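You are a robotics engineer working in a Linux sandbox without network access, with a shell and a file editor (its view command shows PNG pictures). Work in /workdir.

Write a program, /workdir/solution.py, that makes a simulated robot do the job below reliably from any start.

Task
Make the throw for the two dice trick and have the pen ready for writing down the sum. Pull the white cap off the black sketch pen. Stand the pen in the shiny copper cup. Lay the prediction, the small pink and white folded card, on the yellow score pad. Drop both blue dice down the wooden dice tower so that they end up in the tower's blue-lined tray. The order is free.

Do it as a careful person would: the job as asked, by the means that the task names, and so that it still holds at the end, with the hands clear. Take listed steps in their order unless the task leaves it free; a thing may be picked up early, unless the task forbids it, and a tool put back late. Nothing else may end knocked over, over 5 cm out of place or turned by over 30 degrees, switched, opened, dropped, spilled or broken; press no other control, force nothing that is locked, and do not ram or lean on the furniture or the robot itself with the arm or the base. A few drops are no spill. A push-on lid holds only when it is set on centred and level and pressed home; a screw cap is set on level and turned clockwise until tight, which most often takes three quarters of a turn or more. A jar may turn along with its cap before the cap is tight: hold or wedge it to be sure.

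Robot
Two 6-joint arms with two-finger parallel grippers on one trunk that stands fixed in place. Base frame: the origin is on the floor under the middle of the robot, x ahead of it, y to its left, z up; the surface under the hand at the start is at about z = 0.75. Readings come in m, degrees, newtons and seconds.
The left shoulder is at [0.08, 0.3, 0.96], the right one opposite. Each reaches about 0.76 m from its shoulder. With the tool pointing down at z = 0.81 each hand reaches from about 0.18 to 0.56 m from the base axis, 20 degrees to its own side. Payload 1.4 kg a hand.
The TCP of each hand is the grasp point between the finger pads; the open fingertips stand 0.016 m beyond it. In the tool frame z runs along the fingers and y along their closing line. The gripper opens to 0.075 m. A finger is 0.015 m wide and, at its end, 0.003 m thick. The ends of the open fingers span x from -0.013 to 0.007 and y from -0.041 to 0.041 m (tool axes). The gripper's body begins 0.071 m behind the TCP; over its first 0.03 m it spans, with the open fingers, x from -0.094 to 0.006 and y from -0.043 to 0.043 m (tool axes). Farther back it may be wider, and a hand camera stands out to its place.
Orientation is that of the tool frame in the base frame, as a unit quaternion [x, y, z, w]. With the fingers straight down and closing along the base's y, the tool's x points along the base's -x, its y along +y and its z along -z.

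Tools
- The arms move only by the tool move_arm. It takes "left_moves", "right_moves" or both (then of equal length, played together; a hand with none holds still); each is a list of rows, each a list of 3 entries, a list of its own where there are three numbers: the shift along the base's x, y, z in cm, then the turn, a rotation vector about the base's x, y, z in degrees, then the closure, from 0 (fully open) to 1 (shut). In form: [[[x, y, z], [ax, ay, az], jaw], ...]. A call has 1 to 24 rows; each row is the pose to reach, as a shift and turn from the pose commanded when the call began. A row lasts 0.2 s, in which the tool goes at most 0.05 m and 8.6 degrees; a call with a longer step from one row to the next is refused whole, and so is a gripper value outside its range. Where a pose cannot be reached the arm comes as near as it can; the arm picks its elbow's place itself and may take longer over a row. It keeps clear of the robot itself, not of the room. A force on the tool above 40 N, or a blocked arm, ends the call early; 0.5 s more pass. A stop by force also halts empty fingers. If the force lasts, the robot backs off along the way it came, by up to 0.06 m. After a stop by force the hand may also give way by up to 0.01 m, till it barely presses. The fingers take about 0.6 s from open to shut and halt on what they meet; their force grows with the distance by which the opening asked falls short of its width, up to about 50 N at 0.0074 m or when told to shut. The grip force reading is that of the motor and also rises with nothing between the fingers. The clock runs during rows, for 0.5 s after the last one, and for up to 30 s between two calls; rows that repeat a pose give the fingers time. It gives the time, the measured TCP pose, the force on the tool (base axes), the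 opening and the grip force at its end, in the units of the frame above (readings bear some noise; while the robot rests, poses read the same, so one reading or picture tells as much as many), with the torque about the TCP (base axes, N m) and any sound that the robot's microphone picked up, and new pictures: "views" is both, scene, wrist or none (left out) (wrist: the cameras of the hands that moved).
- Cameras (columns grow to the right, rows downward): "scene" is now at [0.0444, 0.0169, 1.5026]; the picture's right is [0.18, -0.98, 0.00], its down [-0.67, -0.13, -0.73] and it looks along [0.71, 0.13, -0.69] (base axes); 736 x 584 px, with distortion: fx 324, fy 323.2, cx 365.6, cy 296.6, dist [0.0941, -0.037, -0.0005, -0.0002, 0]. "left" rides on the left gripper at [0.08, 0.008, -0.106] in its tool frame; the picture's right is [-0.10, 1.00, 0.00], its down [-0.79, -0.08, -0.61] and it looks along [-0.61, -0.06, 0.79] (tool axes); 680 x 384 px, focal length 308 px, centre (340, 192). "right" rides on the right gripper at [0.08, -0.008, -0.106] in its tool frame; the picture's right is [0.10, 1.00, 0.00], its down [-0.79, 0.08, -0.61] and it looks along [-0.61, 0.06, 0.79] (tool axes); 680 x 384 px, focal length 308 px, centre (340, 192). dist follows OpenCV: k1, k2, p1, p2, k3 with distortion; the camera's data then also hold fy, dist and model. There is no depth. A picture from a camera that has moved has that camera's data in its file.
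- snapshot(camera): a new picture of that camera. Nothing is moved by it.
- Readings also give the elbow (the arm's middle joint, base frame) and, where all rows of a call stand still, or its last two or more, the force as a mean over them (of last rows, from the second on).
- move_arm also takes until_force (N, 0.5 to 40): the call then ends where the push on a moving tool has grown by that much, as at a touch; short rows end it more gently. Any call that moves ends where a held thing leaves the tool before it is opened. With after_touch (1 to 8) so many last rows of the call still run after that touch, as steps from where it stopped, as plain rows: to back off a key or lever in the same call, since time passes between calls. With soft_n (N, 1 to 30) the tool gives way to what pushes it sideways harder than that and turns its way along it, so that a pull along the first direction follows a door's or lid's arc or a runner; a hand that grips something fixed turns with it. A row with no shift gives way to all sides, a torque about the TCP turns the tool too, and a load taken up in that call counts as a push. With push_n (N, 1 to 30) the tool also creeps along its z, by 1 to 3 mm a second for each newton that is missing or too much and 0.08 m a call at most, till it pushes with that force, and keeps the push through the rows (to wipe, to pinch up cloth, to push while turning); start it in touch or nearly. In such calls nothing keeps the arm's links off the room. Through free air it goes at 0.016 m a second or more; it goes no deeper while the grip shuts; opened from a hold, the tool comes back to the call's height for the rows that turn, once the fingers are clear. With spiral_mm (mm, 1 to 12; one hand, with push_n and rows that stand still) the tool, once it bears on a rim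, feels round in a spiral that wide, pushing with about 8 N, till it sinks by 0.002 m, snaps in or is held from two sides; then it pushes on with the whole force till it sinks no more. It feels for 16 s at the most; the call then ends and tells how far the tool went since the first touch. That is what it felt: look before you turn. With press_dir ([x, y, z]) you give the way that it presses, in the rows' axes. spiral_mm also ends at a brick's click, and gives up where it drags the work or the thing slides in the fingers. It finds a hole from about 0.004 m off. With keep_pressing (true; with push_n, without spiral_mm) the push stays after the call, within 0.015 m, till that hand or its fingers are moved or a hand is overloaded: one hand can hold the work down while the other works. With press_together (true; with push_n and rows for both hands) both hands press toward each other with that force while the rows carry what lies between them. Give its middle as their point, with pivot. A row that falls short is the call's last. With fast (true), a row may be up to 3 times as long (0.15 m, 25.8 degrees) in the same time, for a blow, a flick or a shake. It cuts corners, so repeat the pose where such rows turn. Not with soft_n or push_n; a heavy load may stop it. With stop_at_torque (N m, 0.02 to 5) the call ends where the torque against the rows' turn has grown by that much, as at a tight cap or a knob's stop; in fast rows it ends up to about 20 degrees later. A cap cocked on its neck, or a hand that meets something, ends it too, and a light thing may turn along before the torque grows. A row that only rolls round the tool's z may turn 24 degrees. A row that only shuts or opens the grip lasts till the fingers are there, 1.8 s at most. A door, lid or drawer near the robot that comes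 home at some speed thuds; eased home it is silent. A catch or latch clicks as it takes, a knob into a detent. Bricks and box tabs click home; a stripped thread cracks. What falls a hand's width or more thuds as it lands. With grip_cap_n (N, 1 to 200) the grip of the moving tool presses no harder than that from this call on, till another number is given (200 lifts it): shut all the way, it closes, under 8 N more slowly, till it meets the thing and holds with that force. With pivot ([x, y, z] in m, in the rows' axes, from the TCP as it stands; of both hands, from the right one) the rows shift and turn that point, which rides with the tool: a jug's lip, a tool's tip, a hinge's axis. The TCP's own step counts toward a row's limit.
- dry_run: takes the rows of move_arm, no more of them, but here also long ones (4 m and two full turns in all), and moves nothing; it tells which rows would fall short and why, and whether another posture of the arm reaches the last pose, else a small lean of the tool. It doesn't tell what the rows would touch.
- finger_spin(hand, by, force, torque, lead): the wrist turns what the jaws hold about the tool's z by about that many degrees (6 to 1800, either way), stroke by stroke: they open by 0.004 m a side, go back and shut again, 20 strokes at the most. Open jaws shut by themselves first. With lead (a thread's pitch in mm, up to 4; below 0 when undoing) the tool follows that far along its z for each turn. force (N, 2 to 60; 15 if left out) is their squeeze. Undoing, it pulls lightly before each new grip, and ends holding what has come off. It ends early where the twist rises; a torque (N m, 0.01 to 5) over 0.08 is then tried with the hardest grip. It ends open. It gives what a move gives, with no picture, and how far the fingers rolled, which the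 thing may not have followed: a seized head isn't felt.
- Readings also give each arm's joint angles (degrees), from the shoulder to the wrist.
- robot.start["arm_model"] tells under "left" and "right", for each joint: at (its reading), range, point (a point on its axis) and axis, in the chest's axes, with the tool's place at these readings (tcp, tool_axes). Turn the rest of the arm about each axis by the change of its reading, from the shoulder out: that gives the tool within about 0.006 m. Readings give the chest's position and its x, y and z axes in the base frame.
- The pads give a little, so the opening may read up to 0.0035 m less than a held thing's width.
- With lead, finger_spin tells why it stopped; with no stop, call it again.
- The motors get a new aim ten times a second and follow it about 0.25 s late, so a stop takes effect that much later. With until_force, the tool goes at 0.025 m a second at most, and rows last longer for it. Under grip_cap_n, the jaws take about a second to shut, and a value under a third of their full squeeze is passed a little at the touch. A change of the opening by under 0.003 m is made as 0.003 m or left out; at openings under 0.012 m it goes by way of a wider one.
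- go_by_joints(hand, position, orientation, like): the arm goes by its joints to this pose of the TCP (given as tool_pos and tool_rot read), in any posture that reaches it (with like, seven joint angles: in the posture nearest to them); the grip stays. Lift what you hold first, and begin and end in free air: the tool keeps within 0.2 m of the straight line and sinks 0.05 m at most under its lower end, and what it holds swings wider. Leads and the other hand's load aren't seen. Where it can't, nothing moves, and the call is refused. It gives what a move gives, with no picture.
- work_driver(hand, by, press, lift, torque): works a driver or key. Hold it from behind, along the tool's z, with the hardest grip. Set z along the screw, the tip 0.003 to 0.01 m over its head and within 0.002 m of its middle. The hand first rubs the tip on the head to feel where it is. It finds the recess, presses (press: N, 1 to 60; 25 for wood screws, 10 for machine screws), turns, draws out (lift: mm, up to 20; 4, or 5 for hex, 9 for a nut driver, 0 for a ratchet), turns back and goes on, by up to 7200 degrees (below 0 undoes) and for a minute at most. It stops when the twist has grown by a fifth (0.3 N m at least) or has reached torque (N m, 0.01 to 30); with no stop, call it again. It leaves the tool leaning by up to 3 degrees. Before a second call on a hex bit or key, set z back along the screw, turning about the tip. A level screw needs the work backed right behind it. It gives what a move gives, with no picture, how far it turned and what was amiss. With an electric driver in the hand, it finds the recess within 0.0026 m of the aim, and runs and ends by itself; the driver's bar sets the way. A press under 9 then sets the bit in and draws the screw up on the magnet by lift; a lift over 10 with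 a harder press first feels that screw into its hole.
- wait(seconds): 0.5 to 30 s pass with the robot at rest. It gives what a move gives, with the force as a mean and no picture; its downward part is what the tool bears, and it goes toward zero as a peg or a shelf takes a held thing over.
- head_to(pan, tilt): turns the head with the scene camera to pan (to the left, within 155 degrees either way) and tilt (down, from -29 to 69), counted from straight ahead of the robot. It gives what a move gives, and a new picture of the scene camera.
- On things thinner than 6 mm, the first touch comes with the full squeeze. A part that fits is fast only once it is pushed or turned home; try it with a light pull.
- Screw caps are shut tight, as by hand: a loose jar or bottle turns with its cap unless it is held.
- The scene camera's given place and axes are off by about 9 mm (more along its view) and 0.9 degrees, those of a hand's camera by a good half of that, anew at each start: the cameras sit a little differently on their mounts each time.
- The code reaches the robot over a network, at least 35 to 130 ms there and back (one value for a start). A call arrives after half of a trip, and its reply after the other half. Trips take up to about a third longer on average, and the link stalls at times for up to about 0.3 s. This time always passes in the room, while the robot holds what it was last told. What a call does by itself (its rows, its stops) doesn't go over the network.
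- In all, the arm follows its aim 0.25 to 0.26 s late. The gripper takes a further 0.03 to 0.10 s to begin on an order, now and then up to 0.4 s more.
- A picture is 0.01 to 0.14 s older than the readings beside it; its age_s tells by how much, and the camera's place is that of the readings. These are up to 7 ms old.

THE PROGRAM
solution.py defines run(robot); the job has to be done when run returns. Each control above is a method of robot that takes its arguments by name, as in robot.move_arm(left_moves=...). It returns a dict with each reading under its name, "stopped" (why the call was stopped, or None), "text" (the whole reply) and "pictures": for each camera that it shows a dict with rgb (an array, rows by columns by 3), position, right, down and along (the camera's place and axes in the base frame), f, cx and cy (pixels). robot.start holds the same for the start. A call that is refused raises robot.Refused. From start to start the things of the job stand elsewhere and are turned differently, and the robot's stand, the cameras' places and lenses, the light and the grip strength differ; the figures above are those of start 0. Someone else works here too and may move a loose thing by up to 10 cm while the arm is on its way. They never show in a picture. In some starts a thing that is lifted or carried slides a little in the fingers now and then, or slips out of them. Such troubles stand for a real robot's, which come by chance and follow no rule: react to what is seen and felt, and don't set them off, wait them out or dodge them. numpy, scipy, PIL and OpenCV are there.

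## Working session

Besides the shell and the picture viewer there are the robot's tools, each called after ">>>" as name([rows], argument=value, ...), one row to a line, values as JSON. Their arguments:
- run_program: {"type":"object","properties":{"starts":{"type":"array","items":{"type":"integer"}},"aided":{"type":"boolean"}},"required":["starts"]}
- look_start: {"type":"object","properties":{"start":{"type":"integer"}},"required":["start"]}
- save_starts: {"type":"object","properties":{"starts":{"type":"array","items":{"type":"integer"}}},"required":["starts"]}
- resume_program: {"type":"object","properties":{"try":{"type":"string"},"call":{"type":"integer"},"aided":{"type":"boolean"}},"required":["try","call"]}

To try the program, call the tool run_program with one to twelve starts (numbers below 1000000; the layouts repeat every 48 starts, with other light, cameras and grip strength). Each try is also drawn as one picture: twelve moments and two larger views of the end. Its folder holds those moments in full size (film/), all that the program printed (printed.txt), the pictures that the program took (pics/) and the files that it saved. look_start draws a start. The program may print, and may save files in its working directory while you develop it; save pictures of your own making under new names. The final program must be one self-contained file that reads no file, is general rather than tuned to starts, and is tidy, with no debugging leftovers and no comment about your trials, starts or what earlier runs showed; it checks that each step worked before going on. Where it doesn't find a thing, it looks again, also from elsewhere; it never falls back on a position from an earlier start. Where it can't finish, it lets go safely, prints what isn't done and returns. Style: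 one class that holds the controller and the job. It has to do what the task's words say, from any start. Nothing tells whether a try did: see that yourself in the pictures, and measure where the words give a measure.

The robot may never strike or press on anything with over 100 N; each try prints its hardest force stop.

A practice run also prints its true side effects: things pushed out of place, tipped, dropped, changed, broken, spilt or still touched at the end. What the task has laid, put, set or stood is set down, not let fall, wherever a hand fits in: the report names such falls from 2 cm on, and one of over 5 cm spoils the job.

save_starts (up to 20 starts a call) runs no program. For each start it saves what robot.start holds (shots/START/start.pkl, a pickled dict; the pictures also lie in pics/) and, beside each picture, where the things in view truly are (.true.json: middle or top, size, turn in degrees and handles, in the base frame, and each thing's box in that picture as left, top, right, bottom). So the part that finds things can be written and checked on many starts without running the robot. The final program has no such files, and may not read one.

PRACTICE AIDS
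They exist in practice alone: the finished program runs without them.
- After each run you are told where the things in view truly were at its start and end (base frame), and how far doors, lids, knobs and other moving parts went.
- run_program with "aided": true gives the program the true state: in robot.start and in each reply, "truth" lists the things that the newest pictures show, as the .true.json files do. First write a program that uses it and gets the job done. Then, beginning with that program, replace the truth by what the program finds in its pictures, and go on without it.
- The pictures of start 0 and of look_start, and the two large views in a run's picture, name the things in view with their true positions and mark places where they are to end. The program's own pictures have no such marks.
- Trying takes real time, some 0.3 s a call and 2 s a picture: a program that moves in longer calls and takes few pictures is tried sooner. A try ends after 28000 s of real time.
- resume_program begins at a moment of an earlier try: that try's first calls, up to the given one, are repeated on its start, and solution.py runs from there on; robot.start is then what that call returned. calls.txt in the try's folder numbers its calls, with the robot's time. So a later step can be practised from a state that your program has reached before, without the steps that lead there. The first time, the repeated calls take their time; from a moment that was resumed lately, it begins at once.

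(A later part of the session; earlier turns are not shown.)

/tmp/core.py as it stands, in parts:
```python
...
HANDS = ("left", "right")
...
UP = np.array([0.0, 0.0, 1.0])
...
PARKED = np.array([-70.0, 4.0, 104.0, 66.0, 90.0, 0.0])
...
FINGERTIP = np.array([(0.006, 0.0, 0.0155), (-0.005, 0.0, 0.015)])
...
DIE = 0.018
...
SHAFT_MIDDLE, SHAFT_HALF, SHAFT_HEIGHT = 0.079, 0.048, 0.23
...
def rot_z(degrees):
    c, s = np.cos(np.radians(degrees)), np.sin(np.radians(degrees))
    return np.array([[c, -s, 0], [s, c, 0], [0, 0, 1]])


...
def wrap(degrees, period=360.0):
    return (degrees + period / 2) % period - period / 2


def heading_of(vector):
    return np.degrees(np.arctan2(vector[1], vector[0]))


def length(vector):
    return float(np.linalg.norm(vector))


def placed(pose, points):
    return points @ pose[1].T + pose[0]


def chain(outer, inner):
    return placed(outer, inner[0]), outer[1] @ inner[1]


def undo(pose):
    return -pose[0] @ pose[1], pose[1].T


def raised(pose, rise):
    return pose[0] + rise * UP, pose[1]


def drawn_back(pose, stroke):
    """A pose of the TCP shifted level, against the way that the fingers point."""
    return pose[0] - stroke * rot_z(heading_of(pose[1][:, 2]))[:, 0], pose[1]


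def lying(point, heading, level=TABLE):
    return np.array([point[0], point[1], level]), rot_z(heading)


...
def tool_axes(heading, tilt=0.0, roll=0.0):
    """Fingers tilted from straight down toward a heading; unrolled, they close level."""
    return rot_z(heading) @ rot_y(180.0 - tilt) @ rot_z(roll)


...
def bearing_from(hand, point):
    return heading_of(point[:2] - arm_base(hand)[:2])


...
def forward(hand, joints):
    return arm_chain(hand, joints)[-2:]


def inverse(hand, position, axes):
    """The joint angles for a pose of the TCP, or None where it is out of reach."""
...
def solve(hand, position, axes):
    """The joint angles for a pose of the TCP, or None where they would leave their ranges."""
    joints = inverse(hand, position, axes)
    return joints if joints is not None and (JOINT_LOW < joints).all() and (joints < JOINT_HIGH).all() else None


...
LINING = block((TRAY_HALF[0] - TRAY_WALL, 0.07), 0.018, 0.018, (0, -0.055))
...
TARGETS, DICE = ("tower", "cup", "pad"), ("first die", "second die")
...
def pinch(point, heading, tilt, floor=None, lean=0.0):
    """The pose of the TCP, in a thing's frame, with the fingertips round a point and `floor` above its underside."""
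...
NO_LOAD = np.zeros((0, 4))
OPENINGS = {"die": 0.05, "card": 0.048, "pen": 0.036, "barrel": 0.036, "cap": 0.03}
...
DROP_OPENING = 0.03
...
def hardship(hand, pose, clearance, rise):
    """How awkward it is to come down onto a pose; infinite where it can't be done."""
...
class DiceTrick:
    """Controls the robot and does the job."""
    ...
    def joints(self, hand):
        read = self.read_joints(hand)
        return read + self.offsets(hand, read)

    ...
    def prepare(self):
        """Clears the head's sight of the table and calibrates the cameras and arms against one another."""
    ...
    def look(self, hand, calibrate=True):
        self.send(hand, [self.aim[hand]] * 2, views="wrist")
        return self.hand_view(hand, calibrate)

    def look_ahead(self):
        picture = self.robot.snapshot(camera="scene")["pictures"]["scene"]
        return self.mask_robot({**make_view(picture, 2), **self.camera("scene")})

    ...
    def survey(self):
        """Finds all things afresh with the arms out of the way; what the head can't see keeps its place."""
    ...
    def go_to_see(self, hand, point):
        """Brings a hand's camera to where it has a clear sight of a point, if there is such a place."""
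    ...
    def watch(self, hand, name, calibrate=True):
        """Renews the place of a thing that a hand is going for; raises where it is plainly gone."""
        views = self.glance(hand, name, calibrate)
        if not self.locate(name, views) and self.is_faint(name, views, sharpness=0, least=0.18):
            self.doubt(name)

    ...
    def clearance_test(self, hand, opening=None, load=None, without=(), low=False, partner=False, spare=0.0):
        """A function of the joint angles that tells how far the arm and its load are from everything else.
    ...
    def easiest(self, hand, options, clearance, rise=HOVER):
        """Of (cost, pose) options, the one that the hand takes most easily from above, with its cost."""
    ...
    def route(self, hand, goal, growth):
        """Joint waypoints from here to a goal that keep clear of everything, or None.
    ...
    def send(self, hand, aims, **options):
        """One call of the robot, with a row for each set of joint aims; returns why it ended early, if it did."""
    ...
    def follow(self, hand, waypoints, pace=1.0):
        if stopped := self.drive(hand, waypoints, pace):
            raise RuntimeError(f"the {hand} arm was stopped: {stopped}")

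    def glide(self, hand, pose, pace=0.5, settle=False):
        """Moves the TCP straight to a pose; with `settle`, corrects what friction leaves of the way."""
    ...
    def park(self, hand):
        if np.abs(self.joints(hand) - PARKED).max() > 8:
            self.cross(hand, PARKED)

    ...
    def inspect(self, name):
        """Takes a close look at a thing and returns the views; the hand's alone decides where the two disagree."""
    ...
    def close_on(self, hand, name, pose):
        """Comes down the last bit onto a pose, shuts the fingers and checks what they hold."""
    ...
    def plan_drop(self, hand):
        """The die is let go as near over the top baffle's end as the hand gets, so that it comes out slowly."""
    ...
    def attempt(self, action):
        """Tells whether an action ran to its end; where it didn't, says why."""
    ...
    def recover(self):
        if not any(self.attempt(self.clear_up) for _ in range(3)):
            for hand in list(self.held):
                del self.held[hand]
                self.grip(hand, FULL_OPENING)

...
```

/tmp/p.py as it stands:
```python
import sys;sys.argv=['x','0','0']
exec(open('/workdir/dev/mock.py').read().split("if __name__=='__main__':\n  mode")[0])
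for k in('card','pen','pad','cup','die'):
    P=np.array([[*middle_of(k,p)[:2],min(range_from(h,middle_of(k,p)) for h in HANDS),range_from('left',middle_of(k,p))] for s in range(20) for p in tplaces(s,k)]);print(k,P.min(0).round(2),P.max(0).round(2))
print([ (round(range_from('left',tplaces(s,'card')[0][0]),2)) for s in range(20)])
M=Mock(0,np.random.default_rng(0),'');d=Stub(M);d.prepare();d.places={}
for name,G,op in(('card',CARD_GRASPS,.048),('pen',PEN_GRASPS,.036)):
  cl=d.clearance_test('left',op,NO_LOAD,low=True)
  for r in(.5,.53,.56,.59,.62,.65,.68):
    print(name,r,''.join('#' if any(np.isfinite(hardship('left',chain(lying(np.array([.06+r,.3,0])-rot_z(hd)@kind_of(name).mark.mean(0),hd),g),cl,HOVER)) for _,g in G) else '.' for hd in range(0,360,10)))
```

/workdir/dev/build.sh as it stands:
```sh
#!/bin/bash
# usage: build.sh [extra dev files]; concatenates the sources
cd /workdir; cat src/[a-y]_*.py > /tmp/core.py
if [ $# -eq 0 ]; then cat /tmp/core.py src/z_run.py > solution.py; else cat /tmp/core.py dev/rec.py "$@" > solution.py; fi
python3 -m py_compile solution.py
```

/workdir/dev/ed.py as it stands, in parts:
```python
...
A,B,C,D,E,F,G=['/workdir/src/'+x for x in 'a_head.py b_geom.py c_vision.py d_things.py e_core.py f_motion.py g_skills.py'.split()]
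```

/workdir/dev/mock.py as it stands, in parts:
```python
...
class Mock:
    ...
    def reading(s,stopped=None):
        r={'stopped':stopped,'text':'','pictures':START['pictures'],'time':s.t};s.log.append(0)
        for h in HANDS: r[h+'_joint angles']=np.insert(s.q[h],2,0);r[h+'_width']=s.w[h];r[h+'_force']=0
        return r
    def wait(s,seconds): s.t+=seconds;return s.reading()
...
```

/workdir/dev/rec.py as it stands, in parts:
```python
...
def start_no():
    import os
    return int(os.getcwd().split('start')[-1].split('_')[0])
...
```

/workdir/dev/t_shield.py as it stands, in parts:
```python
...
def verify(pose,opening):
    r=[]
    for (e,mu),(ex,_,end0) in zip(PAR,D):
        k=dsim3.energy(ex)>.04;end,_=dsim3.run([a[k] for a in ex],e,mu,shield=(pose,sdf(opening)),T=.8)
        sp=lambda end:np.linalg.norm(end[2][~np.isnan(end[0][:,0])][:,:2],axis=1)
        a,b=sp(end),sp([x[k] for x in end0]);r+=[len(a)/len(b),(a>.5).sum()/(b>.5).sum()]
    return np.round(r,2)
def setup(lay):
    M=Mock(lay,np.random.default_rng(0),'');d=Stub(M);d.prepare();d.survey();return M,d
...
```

```bash
cd /workdir/dev; cat > t_shield3.py <<'E'
import sys
A3=sys.argv[1:];sys.argv=['x','[]','l'];sys.path.insert(0,'/workdir/dev');exec(open('/workdir/dev/t_shield.py').read().split("if __name__=='__main__':\n  rng")[0])
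PALM=np.array([-.044,0,-.07]);ROOF=np.array([0,-.11,.08])
def plan_guard(self,hand):
    options=[];tower=self.places['tower'];bearing=bearing_from(hand,placed(tower,ROOF))
    for x,y,rise,swing,tilt,roll in product((-.06,-.04,-.02,0,.02,.04,.06),(-.06,-.04,-.02,0,.02),(0,.004,.008),range(-45,46,15),(73,80),(90,-90)):
        axes=tool_axes(bearing+swing,tilt,roll)
        pose=placed(tower,ROOF+[x,y,rise])-axes@PALM,axes
        mid=placed(undo(tower),placed(pose,np.array([-.03,0,-.045])))
        options.append((100*length(mid[:2]-[0,-.09])+300*rise+(tilt-73)/14,pose))
    return self.easiest(hand,options,self.clearance_test(hand,DROP_OPENING,NO_LOAD,spare=-.001),.04)
for lay in eval(A3[0]):
    M,d=setup(lay);T=d.places['tower']
    for n in DICE: d.places.pop(n)
    for h in HANDS:
        drop=d.plan_drop(HANDS[h=='left'])[0]
        if not np.isfinite(drop): continue
        t0=time.time();c,p=plan_guard(d,h);t0=time.time()-t0
        if p is None: print(lay,h,'none',round(t0,1));continue
        q=chain(undo(T),p);v=verify(q,.03)
        print(lay,h,f'drop {drop:.1f} guard {c:.1f} {t0:.1f}s',(placed(q,PALM)*1e3).round(),round(heading_of(q[1][:,2])),round(np.degrees(np.arccos(-q[1][2,2]))),round(q[1][2,1]),v,(v@[.15,.2,.25,.4]).round(2),flush=True)
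E
export OMP_NUM_THREADS=1 OPENBLAS_NUM_THREADS=1; python3 t_shield3.py "range(10)" > /tmp/l.txt 2>&1 & python3 t_shield3.py "range(10,20)" > /tmp/r.txt 2>&1; wait; cat /tmp/l.txt /tmp/r.txt
```

```text
0 left drop 3.3 guard 2.2 0.3s [ -20. -110.   80.] 75 73 -1 [0.67 0.56 0.23 0.19] 0.35
1 left none 0.3
2 left none 0.3
2 right drop 11.2 guard 2.6 0.3s [ -20. -110.   80.] 7 73 1 [0.65 0.5  0.2  0.15] 0.31
3 left drop 1.6 guard 2.5 0.5s [  20. -110.   80.] 99 73 1 [0.64 0.59 0.27 0.21] 0.37
4 left none 0.3
4 right drop 8.2 guard 2.8 0.4s [ -20. -110.   80.] 20 73 1 [0.68 0.52 0.27 0.21] 0.36
5 left drop 2.2 guard 2.3 0.3s [ -20. -110.   80.] 72 73 -1 [0.65 0.59 0.22 0.16] 0.33
6 left none 0.3
6 right drop 8.2 guard 2.3 0.2s [ -20. -110.   80.] 17 73 1 [0.66 0.5  0.26 0.18] 0.34
7 left drop 2.9 guard 2.4 0.4s [ -20. -110.   80.] 11 73 1 [0.65 0.46 0.22 0.21] 0.33
7 right drop 7.8 guard 2.3 0.4s [ -20. -110.   80.] 76 73 -1 [0.65 0.57 0.26 0.19] 0.35
8 left drop 2.6 guard 11.5 0.3s [  60. -170.   88.] 141 80 -1 [0.94 0.88 0.92 0.96] 0.93
9 left drop 1.5 guard 2.5 0.4s [ -20. -110.   80.] 82 73 -1 [0.63 0.61 0.33 0.3 ] 0.42
10 left drop 1.4 guard 2.2 0.4s [  20. -110.   80.] 104 73 1 [0.64 0.57 0.24 0.21] 0.35
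11 left none 0.3
12 left drop 1.3 guard 5.4 0.4s [ -40. -110.   80.] -5 80 1 [0.65 0.52 0.38 0.23] 0.39
12 right drop 8.7 guard 2.7 0.2s [  20. -110.   80.] 95 73 1 [0.7  0.63 0.4  0.31] 0.46
13 left none 0.3
14 left drop 2.1 guard 4.1 0.4s [  40. -110.   80.] 126 73 1 [0.65 0.66 0.23 0.19] 0.36
15 left drop 4.7 guard 6.9 0.4s [-60. -90.  80.] -17 73 -1 [0.66 0.59 0.57 0.56] 0.58
15 right drop 4.9 guard 2.5 0.4s [ -20. -110.   80.] 21 73 1 [0.67 0.55 0.31 0.29] 0.4
16 left drop 1.8 guard 2.4 0.4s [  20. -110.   80.] 107 73 1 [0.65 0.54 0.28 0.21] 0.36
17 left none 0.3
18 left drop 2.0 guard 2.2 0.5s [ -20. -110.   80.] 14 73 1 [0.65 0.49 0.23 0.2 ] 0.33
19 left drop 1.8 guard 2.4 0.4s [  20. -110.   80.] 103 73 1 [0.62 0.59 0.29 0.26] 0.39
```

```bash
cd /workdir; cp -r src /tmp/src_bak3; cat dev/ed.py; cat > dev/exp15.py <<'E'
import contextlib
ROOF=np.array([0,-.09,.074]);PALM=np.array([-.03,0,-.045])
def plan_guard(self,hand):
    options=[]
    for x,y,rise,swing,roll in product(np.linspace(-.045,.045,7),np.linspace(-.045,.03,6),(0,.005),range(-45,46,15),(90,-90)):
        point=placed(self.places['tower'],ROOF+[x,y,rise])
        axes=tool_axes(bearing_from(hand,point)+swing,75,roll)
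        options.append((100*np.hypot(x,y)+300*rise+abs(swing)/60,(point-axes@PALM,axes)))
    return self.easiest(hand,options,self.clearance_test(hand,DROP_OPENING,NO_LOAD,spare=-.001),.04)
_bounds = bounds
def bounds(name, place):
    if name != 'tower' or not TRAY_MODE: return _bounds(name, place)
    B = lambda c, h: (placed(place, np.array(c)), place[1], np.array(h), 0.0)
    M = SHAFT_MIDDLE
    tray = [B((.054, 0, .012), (.0, .135, .014)), B((-.054, 0, .012), (.0, .135, .014)), B((0, -.133, .012), (.054, .0, .014))]
    return [B((0, M, .115), (.044, .044, .113))] + tray
TRAY_MODE = False
GR = [((wrap(h, 90) / 25) ** 2 + t / 60, pinch((0, 0, DIE / 2), h, t, 0.006)) for h in range(0, 360, 15) for t in (0, 20, 38, 52) if h % 90 != 45]
def run(robot):
    raw = robot; d = DiceTrick(robot); F = open('drops.txt', 'w'); rng = np.random.default_rng(start_no() + SEED); h = 'right'; g = 'left'
    def tower(r):
        T = [t for t in r['truth'] if 'tower' in t['name']][0]; return lying(T['centre'], T['yaw'])
    dice = lambda r: [(placed(undo(tower(r)), np.array(t['centre'])), t['yaw']) for t in r.get('truth', []) if 'blue die' in t['name']]
    S = dict(n=0, bad=[], dr=[], away=None)
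    def fast(goal_pose, last=None, h=h):
        way = d.route(h, solve(h, *goal_pose), .25) or d.route(h, solve(h, *goal_pose), .05)
        if way is None: raise RuntimeError('no way')
        d.follow(h, way + ([] if last is None else [inverse(h, *last)]))
    def drop():
        c = CONDS[rng.integers(len(CONDS))]; guard = c[3]
        pose = d.plan_drop(h)[1]
        pose = pose[0] + d.places['tower'][1] @ np.array(c[:3]) / 1e3, pose[1]
        fast(raised(pose, .05), last=pose)
        at = max(dice(d.reading), key=lambda p: p[0][2])[0]
        if at[2] < .19: raise RuntimeError('lost')
        T1 = tower(d.reading); info = {}
        if guard:
            cost, gp = plan_guard(d, g); d.closure[g] = .6
            fast(raised(gp, .03), h=g); d.glide(g, gp, settle=True)
            info = dict(cost=round(cost, 1), err=((d.pose(g)[0] - gp[0]) * 1e3).round().tolist(), F=d.reading[g + '_force'], palm=(placed(chain(undo(d.places['tower']), d.pose(g)), PALM) * 1e3).round().tolist())
            if S['n'] == 0: d.look(g, False); d.look_ahead(); d.reading = raw.head_to(pan=0, tilt=55)
        old = [p for p, _ in dice(d.reading) if p[2] < .15]
        del d.held[h]; d.closure[h] = .68
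        p, a = forward(h, d.aim[h]); d.send(h, [inverse(h, p + .002*UP, a)]); r = d.reading; tr = []
        for i in range(14):
            new = sorted(dice(r), key=lambda q: -min([length(q[0]-o) for o in old] + [9]))
            if new: tr.append((new[0][0]*1e3).round().astype(int).tolist())
            if len(tr) > 2 and tr[-1][2] < 30 and length(np.subtract(tr[-1], tr[-2])) < 8: break
            r = raw.dry_run(**{h + '_moves': [[[0, 0, 0], [0, 0, 0], .68]]})
        d.closure[h] = .57; d.glide(h, raised(pose, .05), 1)
        mid = max(dice(d.reading), key=lambda q: min([length(q[0]-o) for o in old] + [9]))
        if guard:
            back = next(p for s in (.2, .17, .14, .1) for p in [drawn_back(raised(gp, .12), s)] if solve(g, *p) is not None)
            d.follow(g, [inverse(g, *raised(gp, .04)), solve(g, *back)])
        end = max(dice(d.reading), key=lambda q: min([length(q[0]-o) for o in old] + [9]))
        F.write(json.dumps(dict(cond=c, at=(at*1e3).round().tolist(), tr=tr, mid=(mid[0]*1e3).round().tolist(), end=(end[0]*1e3).round().tolist(), old=[(o*1e3).round().tolist() for o in old], push=round(length(tower(d.reading)[0] - T1[0]) * 1e3), **info)) + '\n'); F.flush()
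        S['n'] += 1
    def take(q):
        global TRAY_MODE
        loc = (np.r_[q[0][:2], q[0][2] - .009], rot_z(q[1]) @ tower(d.reading)[1].T)
        if not -.003 < loc[0][2] < .01 or sum(length(q[0]-b) < .005 for b in S['bad']) > 0: return False
        p = chain(d.places['tower'], loc)
        TRAY_MODE = True; OPENINGS['die'] = 0.032
        try:
            cl = d.clearance_test(h, .032, NO_LOAD, low=True, partner=True)
            pose = d.easiest(h, [(c, chain(p, g)) for c, g in GR], cl, .05)[1]
            if pose is None: return False
            d.closure[h] = .57; fast(raised(pose, .05), last=raised(pose, .02))
            S['bad'].append(q[0]); d.close_on(h, 'first die', pose); S['bad'].pop()
            d.held[h] = 'first die', chain(undo(p), pose); d.glide(h, raised(pose, .05), 1)
        finally: TRAY_MODE = False
        drop(); return True
    def drag(q):
        global TRAY_MODE
        inside = abs(q[0][0]) < .05 and abs(q[0][1]) < .13
        if q[0][2] < 0 or sum(length(q[0]-b) < .005 for b in S['dr']) > 1: return False
        S['dr'].append(q[0]); top = q[0] + [0, 0, .009 - .004]
        if inside: way = np.array([0, -.055, top[2]]) - top
        else: way = np.array([np.sign(top[0]) * (abs(top[0]) > .05), -1. * (top[1] < -.13), 0]); way = way * .03
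        if length(way) < .005: return False
        way *= min(1, .04 / length(way)); T = d.places['tower']; a = placed(T, top - .002 * way / length(way)); v = T[1] @ way
        TRAY_MODE = True
        try:
            cl = d.clearance_test(h, 0., NO_LOAD, low=True, spare=-.003, partner=True); opts = []
            for hd, t in product(range(-120, 121, 20), (0, 15, 30, 45)):
                ax = tool_axes(hd, t); p = a - ax @ FINGERTIP.mean(axis=0), ax
                opts.append((t/30 + hardship(h, (p[0] + v, ax), cl, .04), p))
            pose = d.easiest(h, opts, cl, .04)[1]
            if pose is None: return False
            d.closure[h] = 1.; fast(raised(pose, .05), last=raised(pose, .02))
            for st in (pose, (pose[0] + v, pose[1]), raised((pose[0] + v, pose[1]), .05)): d.glide(h, st, .3 if st is pose else .5)
        finally: TRAY_MODE = False
        F.write('drag\n'); return True
    def go():
        Q = sorted(dice(d.reading), key=lambda q: abs(q[0][0]) * 2 + abs(q[0][1] + .06))
        if S['n'] == 1: Q = Q[::-1]
        if any(take(q) for q in Q): return
        if np.abs(d.joints(g) - PARKED).max() > 8: return d.park(g)
        if not any(drag(q) for q in Q): S['stop'] = 1
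    try:
        d.prepare(); d.survey()
        for name in DICE: d.places.pop(name, None)
        d.inspect('tower'); d.go_to_see(h, placed(d.places['tower'], LINING.mean(axis=0))); d.watch(h, 'tower'); d.park(h); d.park('left')
        d.reading = raw.head_to(pan=0, tilt=55); T0 = tower(d.reading); P0 = d.places['tower']
        t0 = d.reading['time']
        for i in range(20): raw.dry_run(left_moves=[[[0, 0, 0], [0, 0, 0], .57]])
        F.write(f"lat {(raw.wait(seconds=.5)['time'] - t0 - .5) / 21:.3f}\n")
        for step in range(NMAX * 2):
            d.places['tower'] = chain(P0, chain(undo(T0), tower(d.reading)))
            with contextlib.redirect_stdout(F):
                if not d.attempt(go): d.held = {}; d.recover()
            d.past_setbacks[0] += d.setbacks; d.setbacks = 0
            if d.past_setbacks[0] > 20 or S.get('stop') or S['n'] >= NMAX: break
            F.flush()
    except Exception: print(traceback.format_exc()[-400:])
    print(S['n'], 'drops'); raw.head_to(pan=150, tilt=-25)
E
echo "CONDS=[(0,0,0,1)];SEED=0;NMAX=10" > /tmp/p.py; dev/build.sh dev/exp15.py /tmp/p.py
```

```text
def sub(f,a,b,n=1):
    s=open(f).read(); assert s.count(a)>=1,(f,a); open(f,'w').write(s.replace(a,b,n))
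def swap(f,a,b,new):
    s=open(f).read();i=s.index(a);j=s.index(b,i+1) if b else len(s);open(f,'w').write(s[:i]+new+s[j:])
A,B,C,D,E,F,G=['/workdir/src/'+x for x in 'a_head.py b_geom.py c_vision.py d_things.py e_core.py f_motion.py g_skills.py'.split()]
```

>>> run_program(starts=[51,58], aided=true)

```text
start 51: the program ran to its end; ended at 458 s after 212 calls; force stops 0; side effects: none; picture: runs/035_start51/film.png
truly, at the start (base frame, m): black sketch pen middle [0.395, 0.094, 0.755], turned -85.0 degrees; copper cup top [0.444, 0.274, 0.754], turned -100.0 degrees; folded card middle [0.53, 0.216, 0.75], turned -170.0 degrees; score pad middle [0.664, 0.194, 0.754], turned 114.0 degrees; blue die middle [0.427, -0.042, 0.759], turned -93.0 degrees; dice tower middle [0.546, -0.247, 0.865], turned -133.0 degrees; blue die middle [0.56, 0.069, 0.759], turned -114.0 degrees; conjuring cup middle [0.444, 0.274, 0.79], turned -100.0 degrees; folded card leaf middle [0.529, 0.223, 0.764], turned to 0.3 degrees (shut -50.0, open 120.0); pen cap middle [0.39, 0.151, 0.755], turned -85.0 degrees; paper drawer middle [0.479, -0.55, 0.643], slid to 0.0 (shut 0.0, open 0.3); dice drawer middle [0.479, 0.55, 0.643], slid to 0.0 (shut 0.0, open 0.3); white die middle [0.585, 0.645, 0.758], turned -40.0 degrees
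truly, at the end (base frame, m): dice tower middle [0.547, -0.245, 0.865], turned -134.0 degrees
truly, parts that move: folded card leaf turns from -50 (shut) to 120 (open) degrees: 0.3 at the start, 0.3 to 0.3 on the way, 0.3 at the end; paper drawer slides from 0 (shut) to 300 (open) mm: 0 at the start, 0 to 0 on the way, 0 at the end; dice drawer slides from 0 (shut) to 300 (open) mm: 0 at the start, 0 to 0 on the way, 0 at the end; card box tongue turns from 0 (shut) to 95 (open) degrees: -7 at the start, -7 to -7 on the way, -7 at the end; card box flap turns from 0 (shut) to 90 (open) degrees: 37 at the start, 37 to 37 on the way, 37 at the end
10 drops

start 58: the program ran to its end; ended at 413 s after 204 calls; force stops 0; side effects: none; picture: runs/035_start58/film.png
truly, at the start (base frame, m): black sketch pen middle [0.345, 0.094, 0.755], turned -85.0 degrees; folded card middle [0.496, 0.291, 0.75], turned -71.0 degrees; score pad middle [0.538, 0.067, 0.754], turned -72.0 degrees; blue die middle [0.398, -0.063, 0.759], turned -93.0 degrees; dice tower middle [0.513, -0.266, 0.865], turned -128.0 degrees; blue die middle [0.657, 0.02, 0.759], turned 118.0 degrees; conjuring cup middle [0.304, 0.322, 0.79], turned 8.0 degrees; folded card leaf middle [0.489, 0.289, 0.764], turned to 0.3 degrees (shut -50.0, open 120.0); pen cap middle [0.34, 0.151, 0.755], turned -85.0 degrees; paper drawer middle [0.429, -0.55, 0.643], slid to 0.0 (shut 0.0, open 0.3); dice drawer middle [0.429, 0.55, 0.643], slid to 0.0 (shut 0.0, open 0.3); white die middle [0.535, 0.645, 0.758], turned -40.0 degrees; card box tongue middle [0.794, -0.236, 0.769], turned to -7.0 degrees (shut 0.0, open 95.0); card box flap middle [0.793, -0.235, 0.758], turned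 to 37.0 degrees (shut 0.0, open 90.0); card box middle [0.824, -0.277, 0.76], turned -144.0 degrees
truly, at the end (base frame, m): dice tower middle [0.513, -0.266, 0.865], turned -128.0 degrees
truly, parts that move: folded card leaf turns from -50 (shut) to 120 (open) degrees: 0.3 at the start, 0.3 to 0.3 on the way, 0.3 at the end; paper drawer slides from 0 (shut) to 300 (open) mm: 0 at the start, 0 to 0 on the way, 0 at the end; dice drawer slides from 0 (shut) to 300 (open) mm: 0 at the start, 0 to 0 on the way, 0 at the end; card box tongue turns from 0 (shut) to 95 (open) degrees: -7 at the start, -7 to -7 on the way, -7 at the end; card box flap turns from 0 (shut) to 90 (open) degrees: 37 at the start, 37 to 37 on the way, 37 at the end; number nine tile turns from 0 (shut) to 118 (open) degrees: -0 at the start, -0 to -0 on the way, -0 at the end; number eight tile turns from 0 (shut) to 118 (open) degrees: -0 at the start, -0 to -0 on the way, -0 at the end
10 drops
```

```bash
cd /workdir; cat runs/035_*/drops.txt | sed 's/"//g; s/, /,/g; s/cond: \[[^]]*\],//' | cut -c1-420; ls runs/035_start51/pics
```

```text
lat 0.124
{at: [7.0,85.0,212.0],tr: [[-30,-27,15],[-30,-27,15],[-30,-27,15]],mid: [-30.0,-27.0,15.0],end: [-30.0,-27.0,15.0],old: [[-241.0,-205.0,9.0]],push: 0,cost: 2.1,err: [-1.0,-0.0,1.0],F: [-2.5,4.3,2.5],palm: [1.0,-91.0,75.0]}
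{at: [8.0,80.0,209.0],tr: [[-8,-3,19],[-27,-2,18],[-38,-5,18],[-33,-3,16]],mid: [-33.0,-5.0,15.0],end: [-33.0,-5.0,15.0],old: [[-30.0,-27.0,15.0]],push: 0,cost: 2.1,err: [0.0,-0.0,1.0],F: [-3.0,3.7,2.6],palm: [0.0,-90.0,75.0]}
Setback: the right hand missed the first die
drag
drag
drag
{at: [2.0,86.0,210.0],tr: [[17,-72,16],[16,-75,15],[16,-75,15]],mid: [16.0,-75.0,15.0],end: [16.0,-75.0,15.0],old: [[-39.0,-0.0,15.0]],push: 0,cost: 2.1,err: [-0.0,-1.0,1.0],F: [-6.5,7.6,5.9],palm: [1.0,-89.0,75.0]}
{at: [4.0,88.0,212.0],tr: [[-27,-70,17],[-29,-68,15],[-29,-68,15]],mid: [-29.0,-68.0,15.0],end: [-29.0,-68.0,15.0],old: [[-39.0,-0.0,15.0]],push: 0,cost: 2.1,err: [-1.0,-2.0,3.0],F: [-3.5,3.8,1.7],palm: [2.0,-89.0,77.0]}
{at: [2.0,87.0,211.0],tr: [[-16,-78,15],[-16,-78,15],[-16,-78,15]],mid: [-16.0,-78.0,15.0],end: [-16.0,-78.0,15.0],old: [[-39.0,-0.0,15.0]],push: 0,cost: 2.1,err: [0.0,0.0,0.0],F: [-3.7,3.8,3.5],palm: [-0.0,-90.0,74.0]}
{at: [2.0,83.0,214.0],tr: [[29,-108,16],[29,-108,15],[29,-108,15]],mid: [29.0,-108.0,15.0],end: [29.0,-108.0,15.0],old: [[34.0,-10.0,15.0]],push: 0,cost: 2.1,err: [-0.0,-0.0,2.0],F: [0.1,-0.2,-0.2],palm: [0.0,-90.0,75.0]}
drag
{at: [5.0,87.0,211.0],tr: [[3,-75,15],[3,-75,15],[3,-75,15]],mid: [3.0,-75.0,15.0],end: [3.0,-75.0,15.0],old: [[34.0,-10.0,15.0]],push: 0,cost: 2.1,err: [1.0,0.0,1.0],F: [0.2,-0.2,1.8],palm: [-1.0,-90.0,75.0]}
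{at: [3.0,86.0,216.0],tr: [[34,-101,17],[33,-100,16],[36,-100,15]],mid: [36.0,-100.0,15.0],end: [36.0,-100.0,15.0],old: [[34.0,-10.0,15.0]],push: 0,cost: 2.1,err: [-0.0,-0.0,0.0],F: [-0.9,0.4,0.4],palm: [0.0,-90.0,74.0]}
{at: [4.0,86.0,212.0],tr: [[-16,-28,15],[-16,-28,15],[-16,-28,15]],mid: [-16.0,-28.0,15.0],end: [-16.0,-28.0,15.0],old: [[34.0,-10.0,15.0]],push: 0,cost: 2.1,err: [-0.0,-0.0,1.0],F: [-3.4,3.7,1.9],palm: [0.0,-90.0,75.0]}
{at: [3.0,90.0,213.0],tr: [[28,29,15],[28,29,15],[28,29,15]],mid: [28.0,29.0,15.0],end: [28.0,29.0,15.0],old: [[33.0,-11.0,15.0]],push: 0,cost: 2.1,err: [-1.0,-0.0,1.0],F: [-3.7,3.1,2.8],palm: [0.0,-90.0,75.0]}
lat 0.076
{at: [1.0,90.0,213.0],tr: [[-37,-108,15],[-37,-108,15],[-37,-108,15]],mid: [-37.0,-108.0,15.0],end: [-37.0,-108.0,15.0],old: [[-314.0,-63.0,9.0]],push: 0,cost: 2.1,err: [1.0,-0.0,3.0],F: [-2.1,3.8,3.1],palm: [-0.0,-89.0,77.0]}
{at: [6.0,82.0,208.0],tr: [[-17,-83,16],[-17,-82,15],[-17,-82,15]],mid: [-17.0,-82.0,15.0],end: [-17.0,-82.0,15.0],old: [[-37.0,-108.0,15.0]],push: 0,cost: 2.1,err: [1.0,-0.0,3.0],F: [-3.7,3.9,1.9],palm: [-0.0,-89.0,77.0]}
{at: [1.0,87.0,212.0],tr: [[29,-110,15],[29,-110,15],[29,-110,15]],mid: [29.0,-110.0,15.0],end: [29.0,-110.0,15.0],old: [[-37.0,-108.0,15.0]],push: 0,cost: 2.1,err: [2.0,1.0,2.0],F: [0.6,-1.3,0.9],palm: [-1.0,-89.0,76.0]}
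drag
{at: [-1.0,87.0,211.0],tr: [[-19,-77,15],[-19,-77,15],[-19,-77,15]],mid: [-19.0,-77.0,15.0],end: [-19.0,-77.0,15.0],old: [[-37.0,-108.0,15.0]],push: 0,cost: 2.1,err: [1.0,0.0,3.0],F: [-2.3,2.0,2.7],palm: [-1.0,-89.0,77.0]}
{at: [1.0,87.0,210.0],tr: [[28,-94,15],[28,-94,15],[28,-94,15]],mid: [28.0,-94.0,15.0],end: [28.0,-94.0,15.0],old: [[-36.0,-116.0,15.0]],push: 0,cost: 2.1,err: [1.0,-1.0,4.0],F: [-2.4,2.9,3.4],palm: [-0.0,-89.0,77.0]}
{at: [1.0,88.0,213.0],tr: [[25,-26,15],[25,-26,15],[25,-26,15]],mid: [25.0,-26.0,15.0],end: [25.0,-26.0,15.0],old: [[-36.0,-116.0,15.0]],push: 0,cost: 2.1,err: [1.0,1.0,2.0],F: [-2.1,2.7,2.2],palm: [-1.0,-90.0,76.0]}
{at: [3.0,84.0,209.0],tr: [[-12,-74,15],[-12,-74,15],[-12,-74,15]],mid: [-12.0,-74.0,15.0],end: [-12.0,-74.0,15.0],old: [[-36.0,-116.0,15.0]],push: 0,cost: 2.1,err: [-0.0,0.0,2.0],F: [-2.8,3.6,2.2],palm: [0.0,-90.0,76.0]}
{at: [0.0,88.0,211.0],tr: [[-14,-44,15],[-14,-44,15],[-14,-44,15]],mid: [-14.0,-44.0,15.0],end: [-14.0,-44.0,15.0],old: [[-36.0,-116.0,15.0]],push: 0,cost: 2.1,err: [-0.0,-1.0,3.0],F: [-0.9,0.6,0.0],palm: [0.0,-90.0,76.0]}
{at: [2.0,88.0,210.0],tr: [[26,-48,15],[26,-48,15],[26,-48,15]],mid: [26.0,-48.0,15.0],end: [26.0,-48.0,15.0],old: [[-36.0,-116.0,15.0]],push: 0,cost: 2.1,err: [-0.0,-1.0,2.0],F: [-2.0,3.3,3.2],palm: [1.0,-90.0,76.0]}
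{at: [4.0,83.0,210.0],tr: [[20,-111,15],[20,-111,15],[20,-111,15]],mid: [20.0,-111.0,15.0],end: [20.0,-111.0,15.0],old: [[-36.0,-116.0,15.0]],push: 0,cost: 2.1,err: [1.0,0.0,3.0],F: [-3.2,3.0,2.7],palm: [-1.0,-89.0,77.0]}
000_left.json
000_left.png
000_right.json
000_right.png
000_scene.json
000_scene.png
004_scene.json
004_scene.png
005_scene.json
005_scene.png
008_left.json
008_left.png
010_left.json
010_left.png
017_right.json
017_right.png
019_right.json
019_right.png
022_scene.json
022_scene.png
025_right.json
025_right.png
026_scene.json
026_scene.png
029_right.json
029_right.png
030_scene.json
030_scene.png
033_scene.json
033_scene.png
068_left.json
068_left.png
069_scene.json
069_scene.png
070_scene.json
070_scene.png
248_scene.json
248_scene.png
```

```bash
cd /workdir; python3 - <<'E'
import cv2,numpy as np
a=cv2.imread('runs/035_start51/pics/069_scene.png');b=cv2.imread('runs/035_start51/pics/068_left.png')
a=cv2.resize(a[150:450,330:680],None,fx=2.2,fy=2.2,interpolation=cv2.INTER_CUBIC);b=np.pad(b,((0,a.shape[0]-b.shape[0]),(0,0),(0,0)))
cv2.imwrite('view/a.png',np.hstack([a,b]))
E
```

```text
(no output)
```

View /workdir/view/a.png

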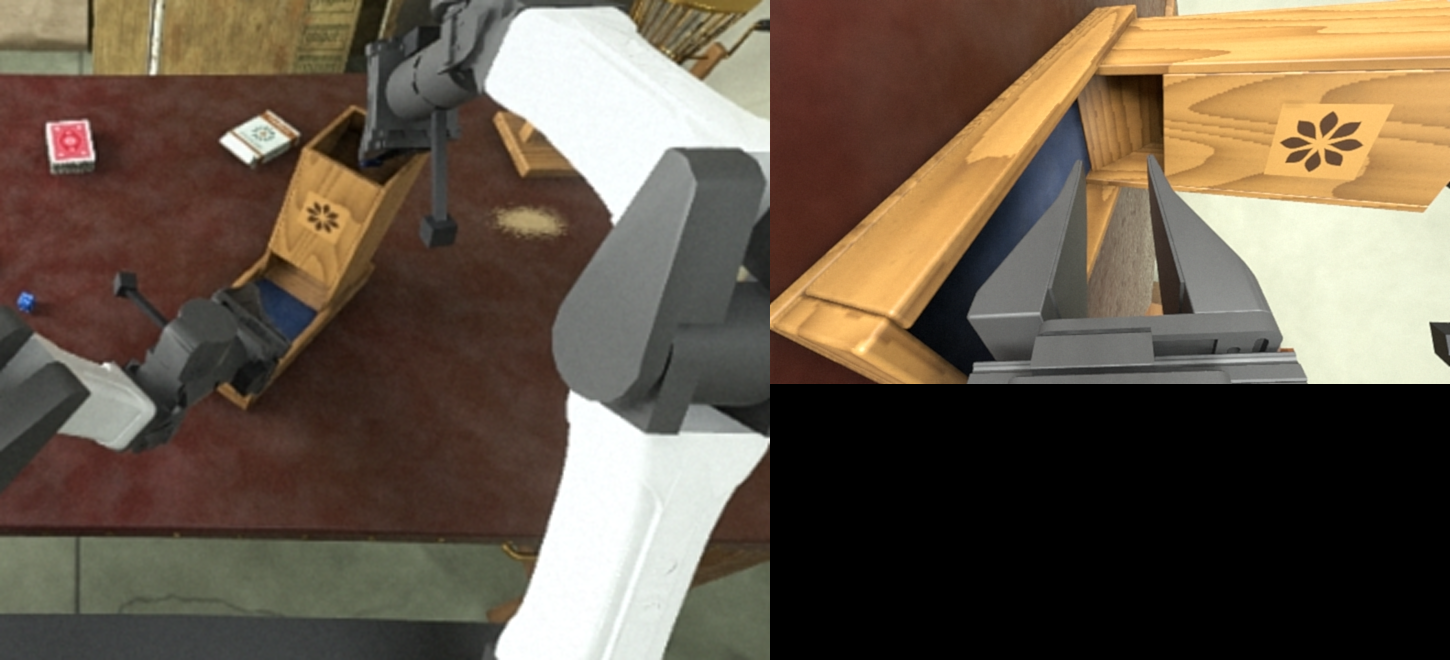

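```bash
cd /workdir; sed -i 's/for i in range(14):/for i in range(1):/; /r = raw.dry_run(\*\*{h/d; /for i in range(20): raw.dry_run/d' dev/exp15.py; echo "CONDS=[(0,0,0,1)];SEED=0;NMAX=45" > /tmp/p.py; dev/build.sh dev/exp15.py /tmp/p.py
```

```text
(no output)
```

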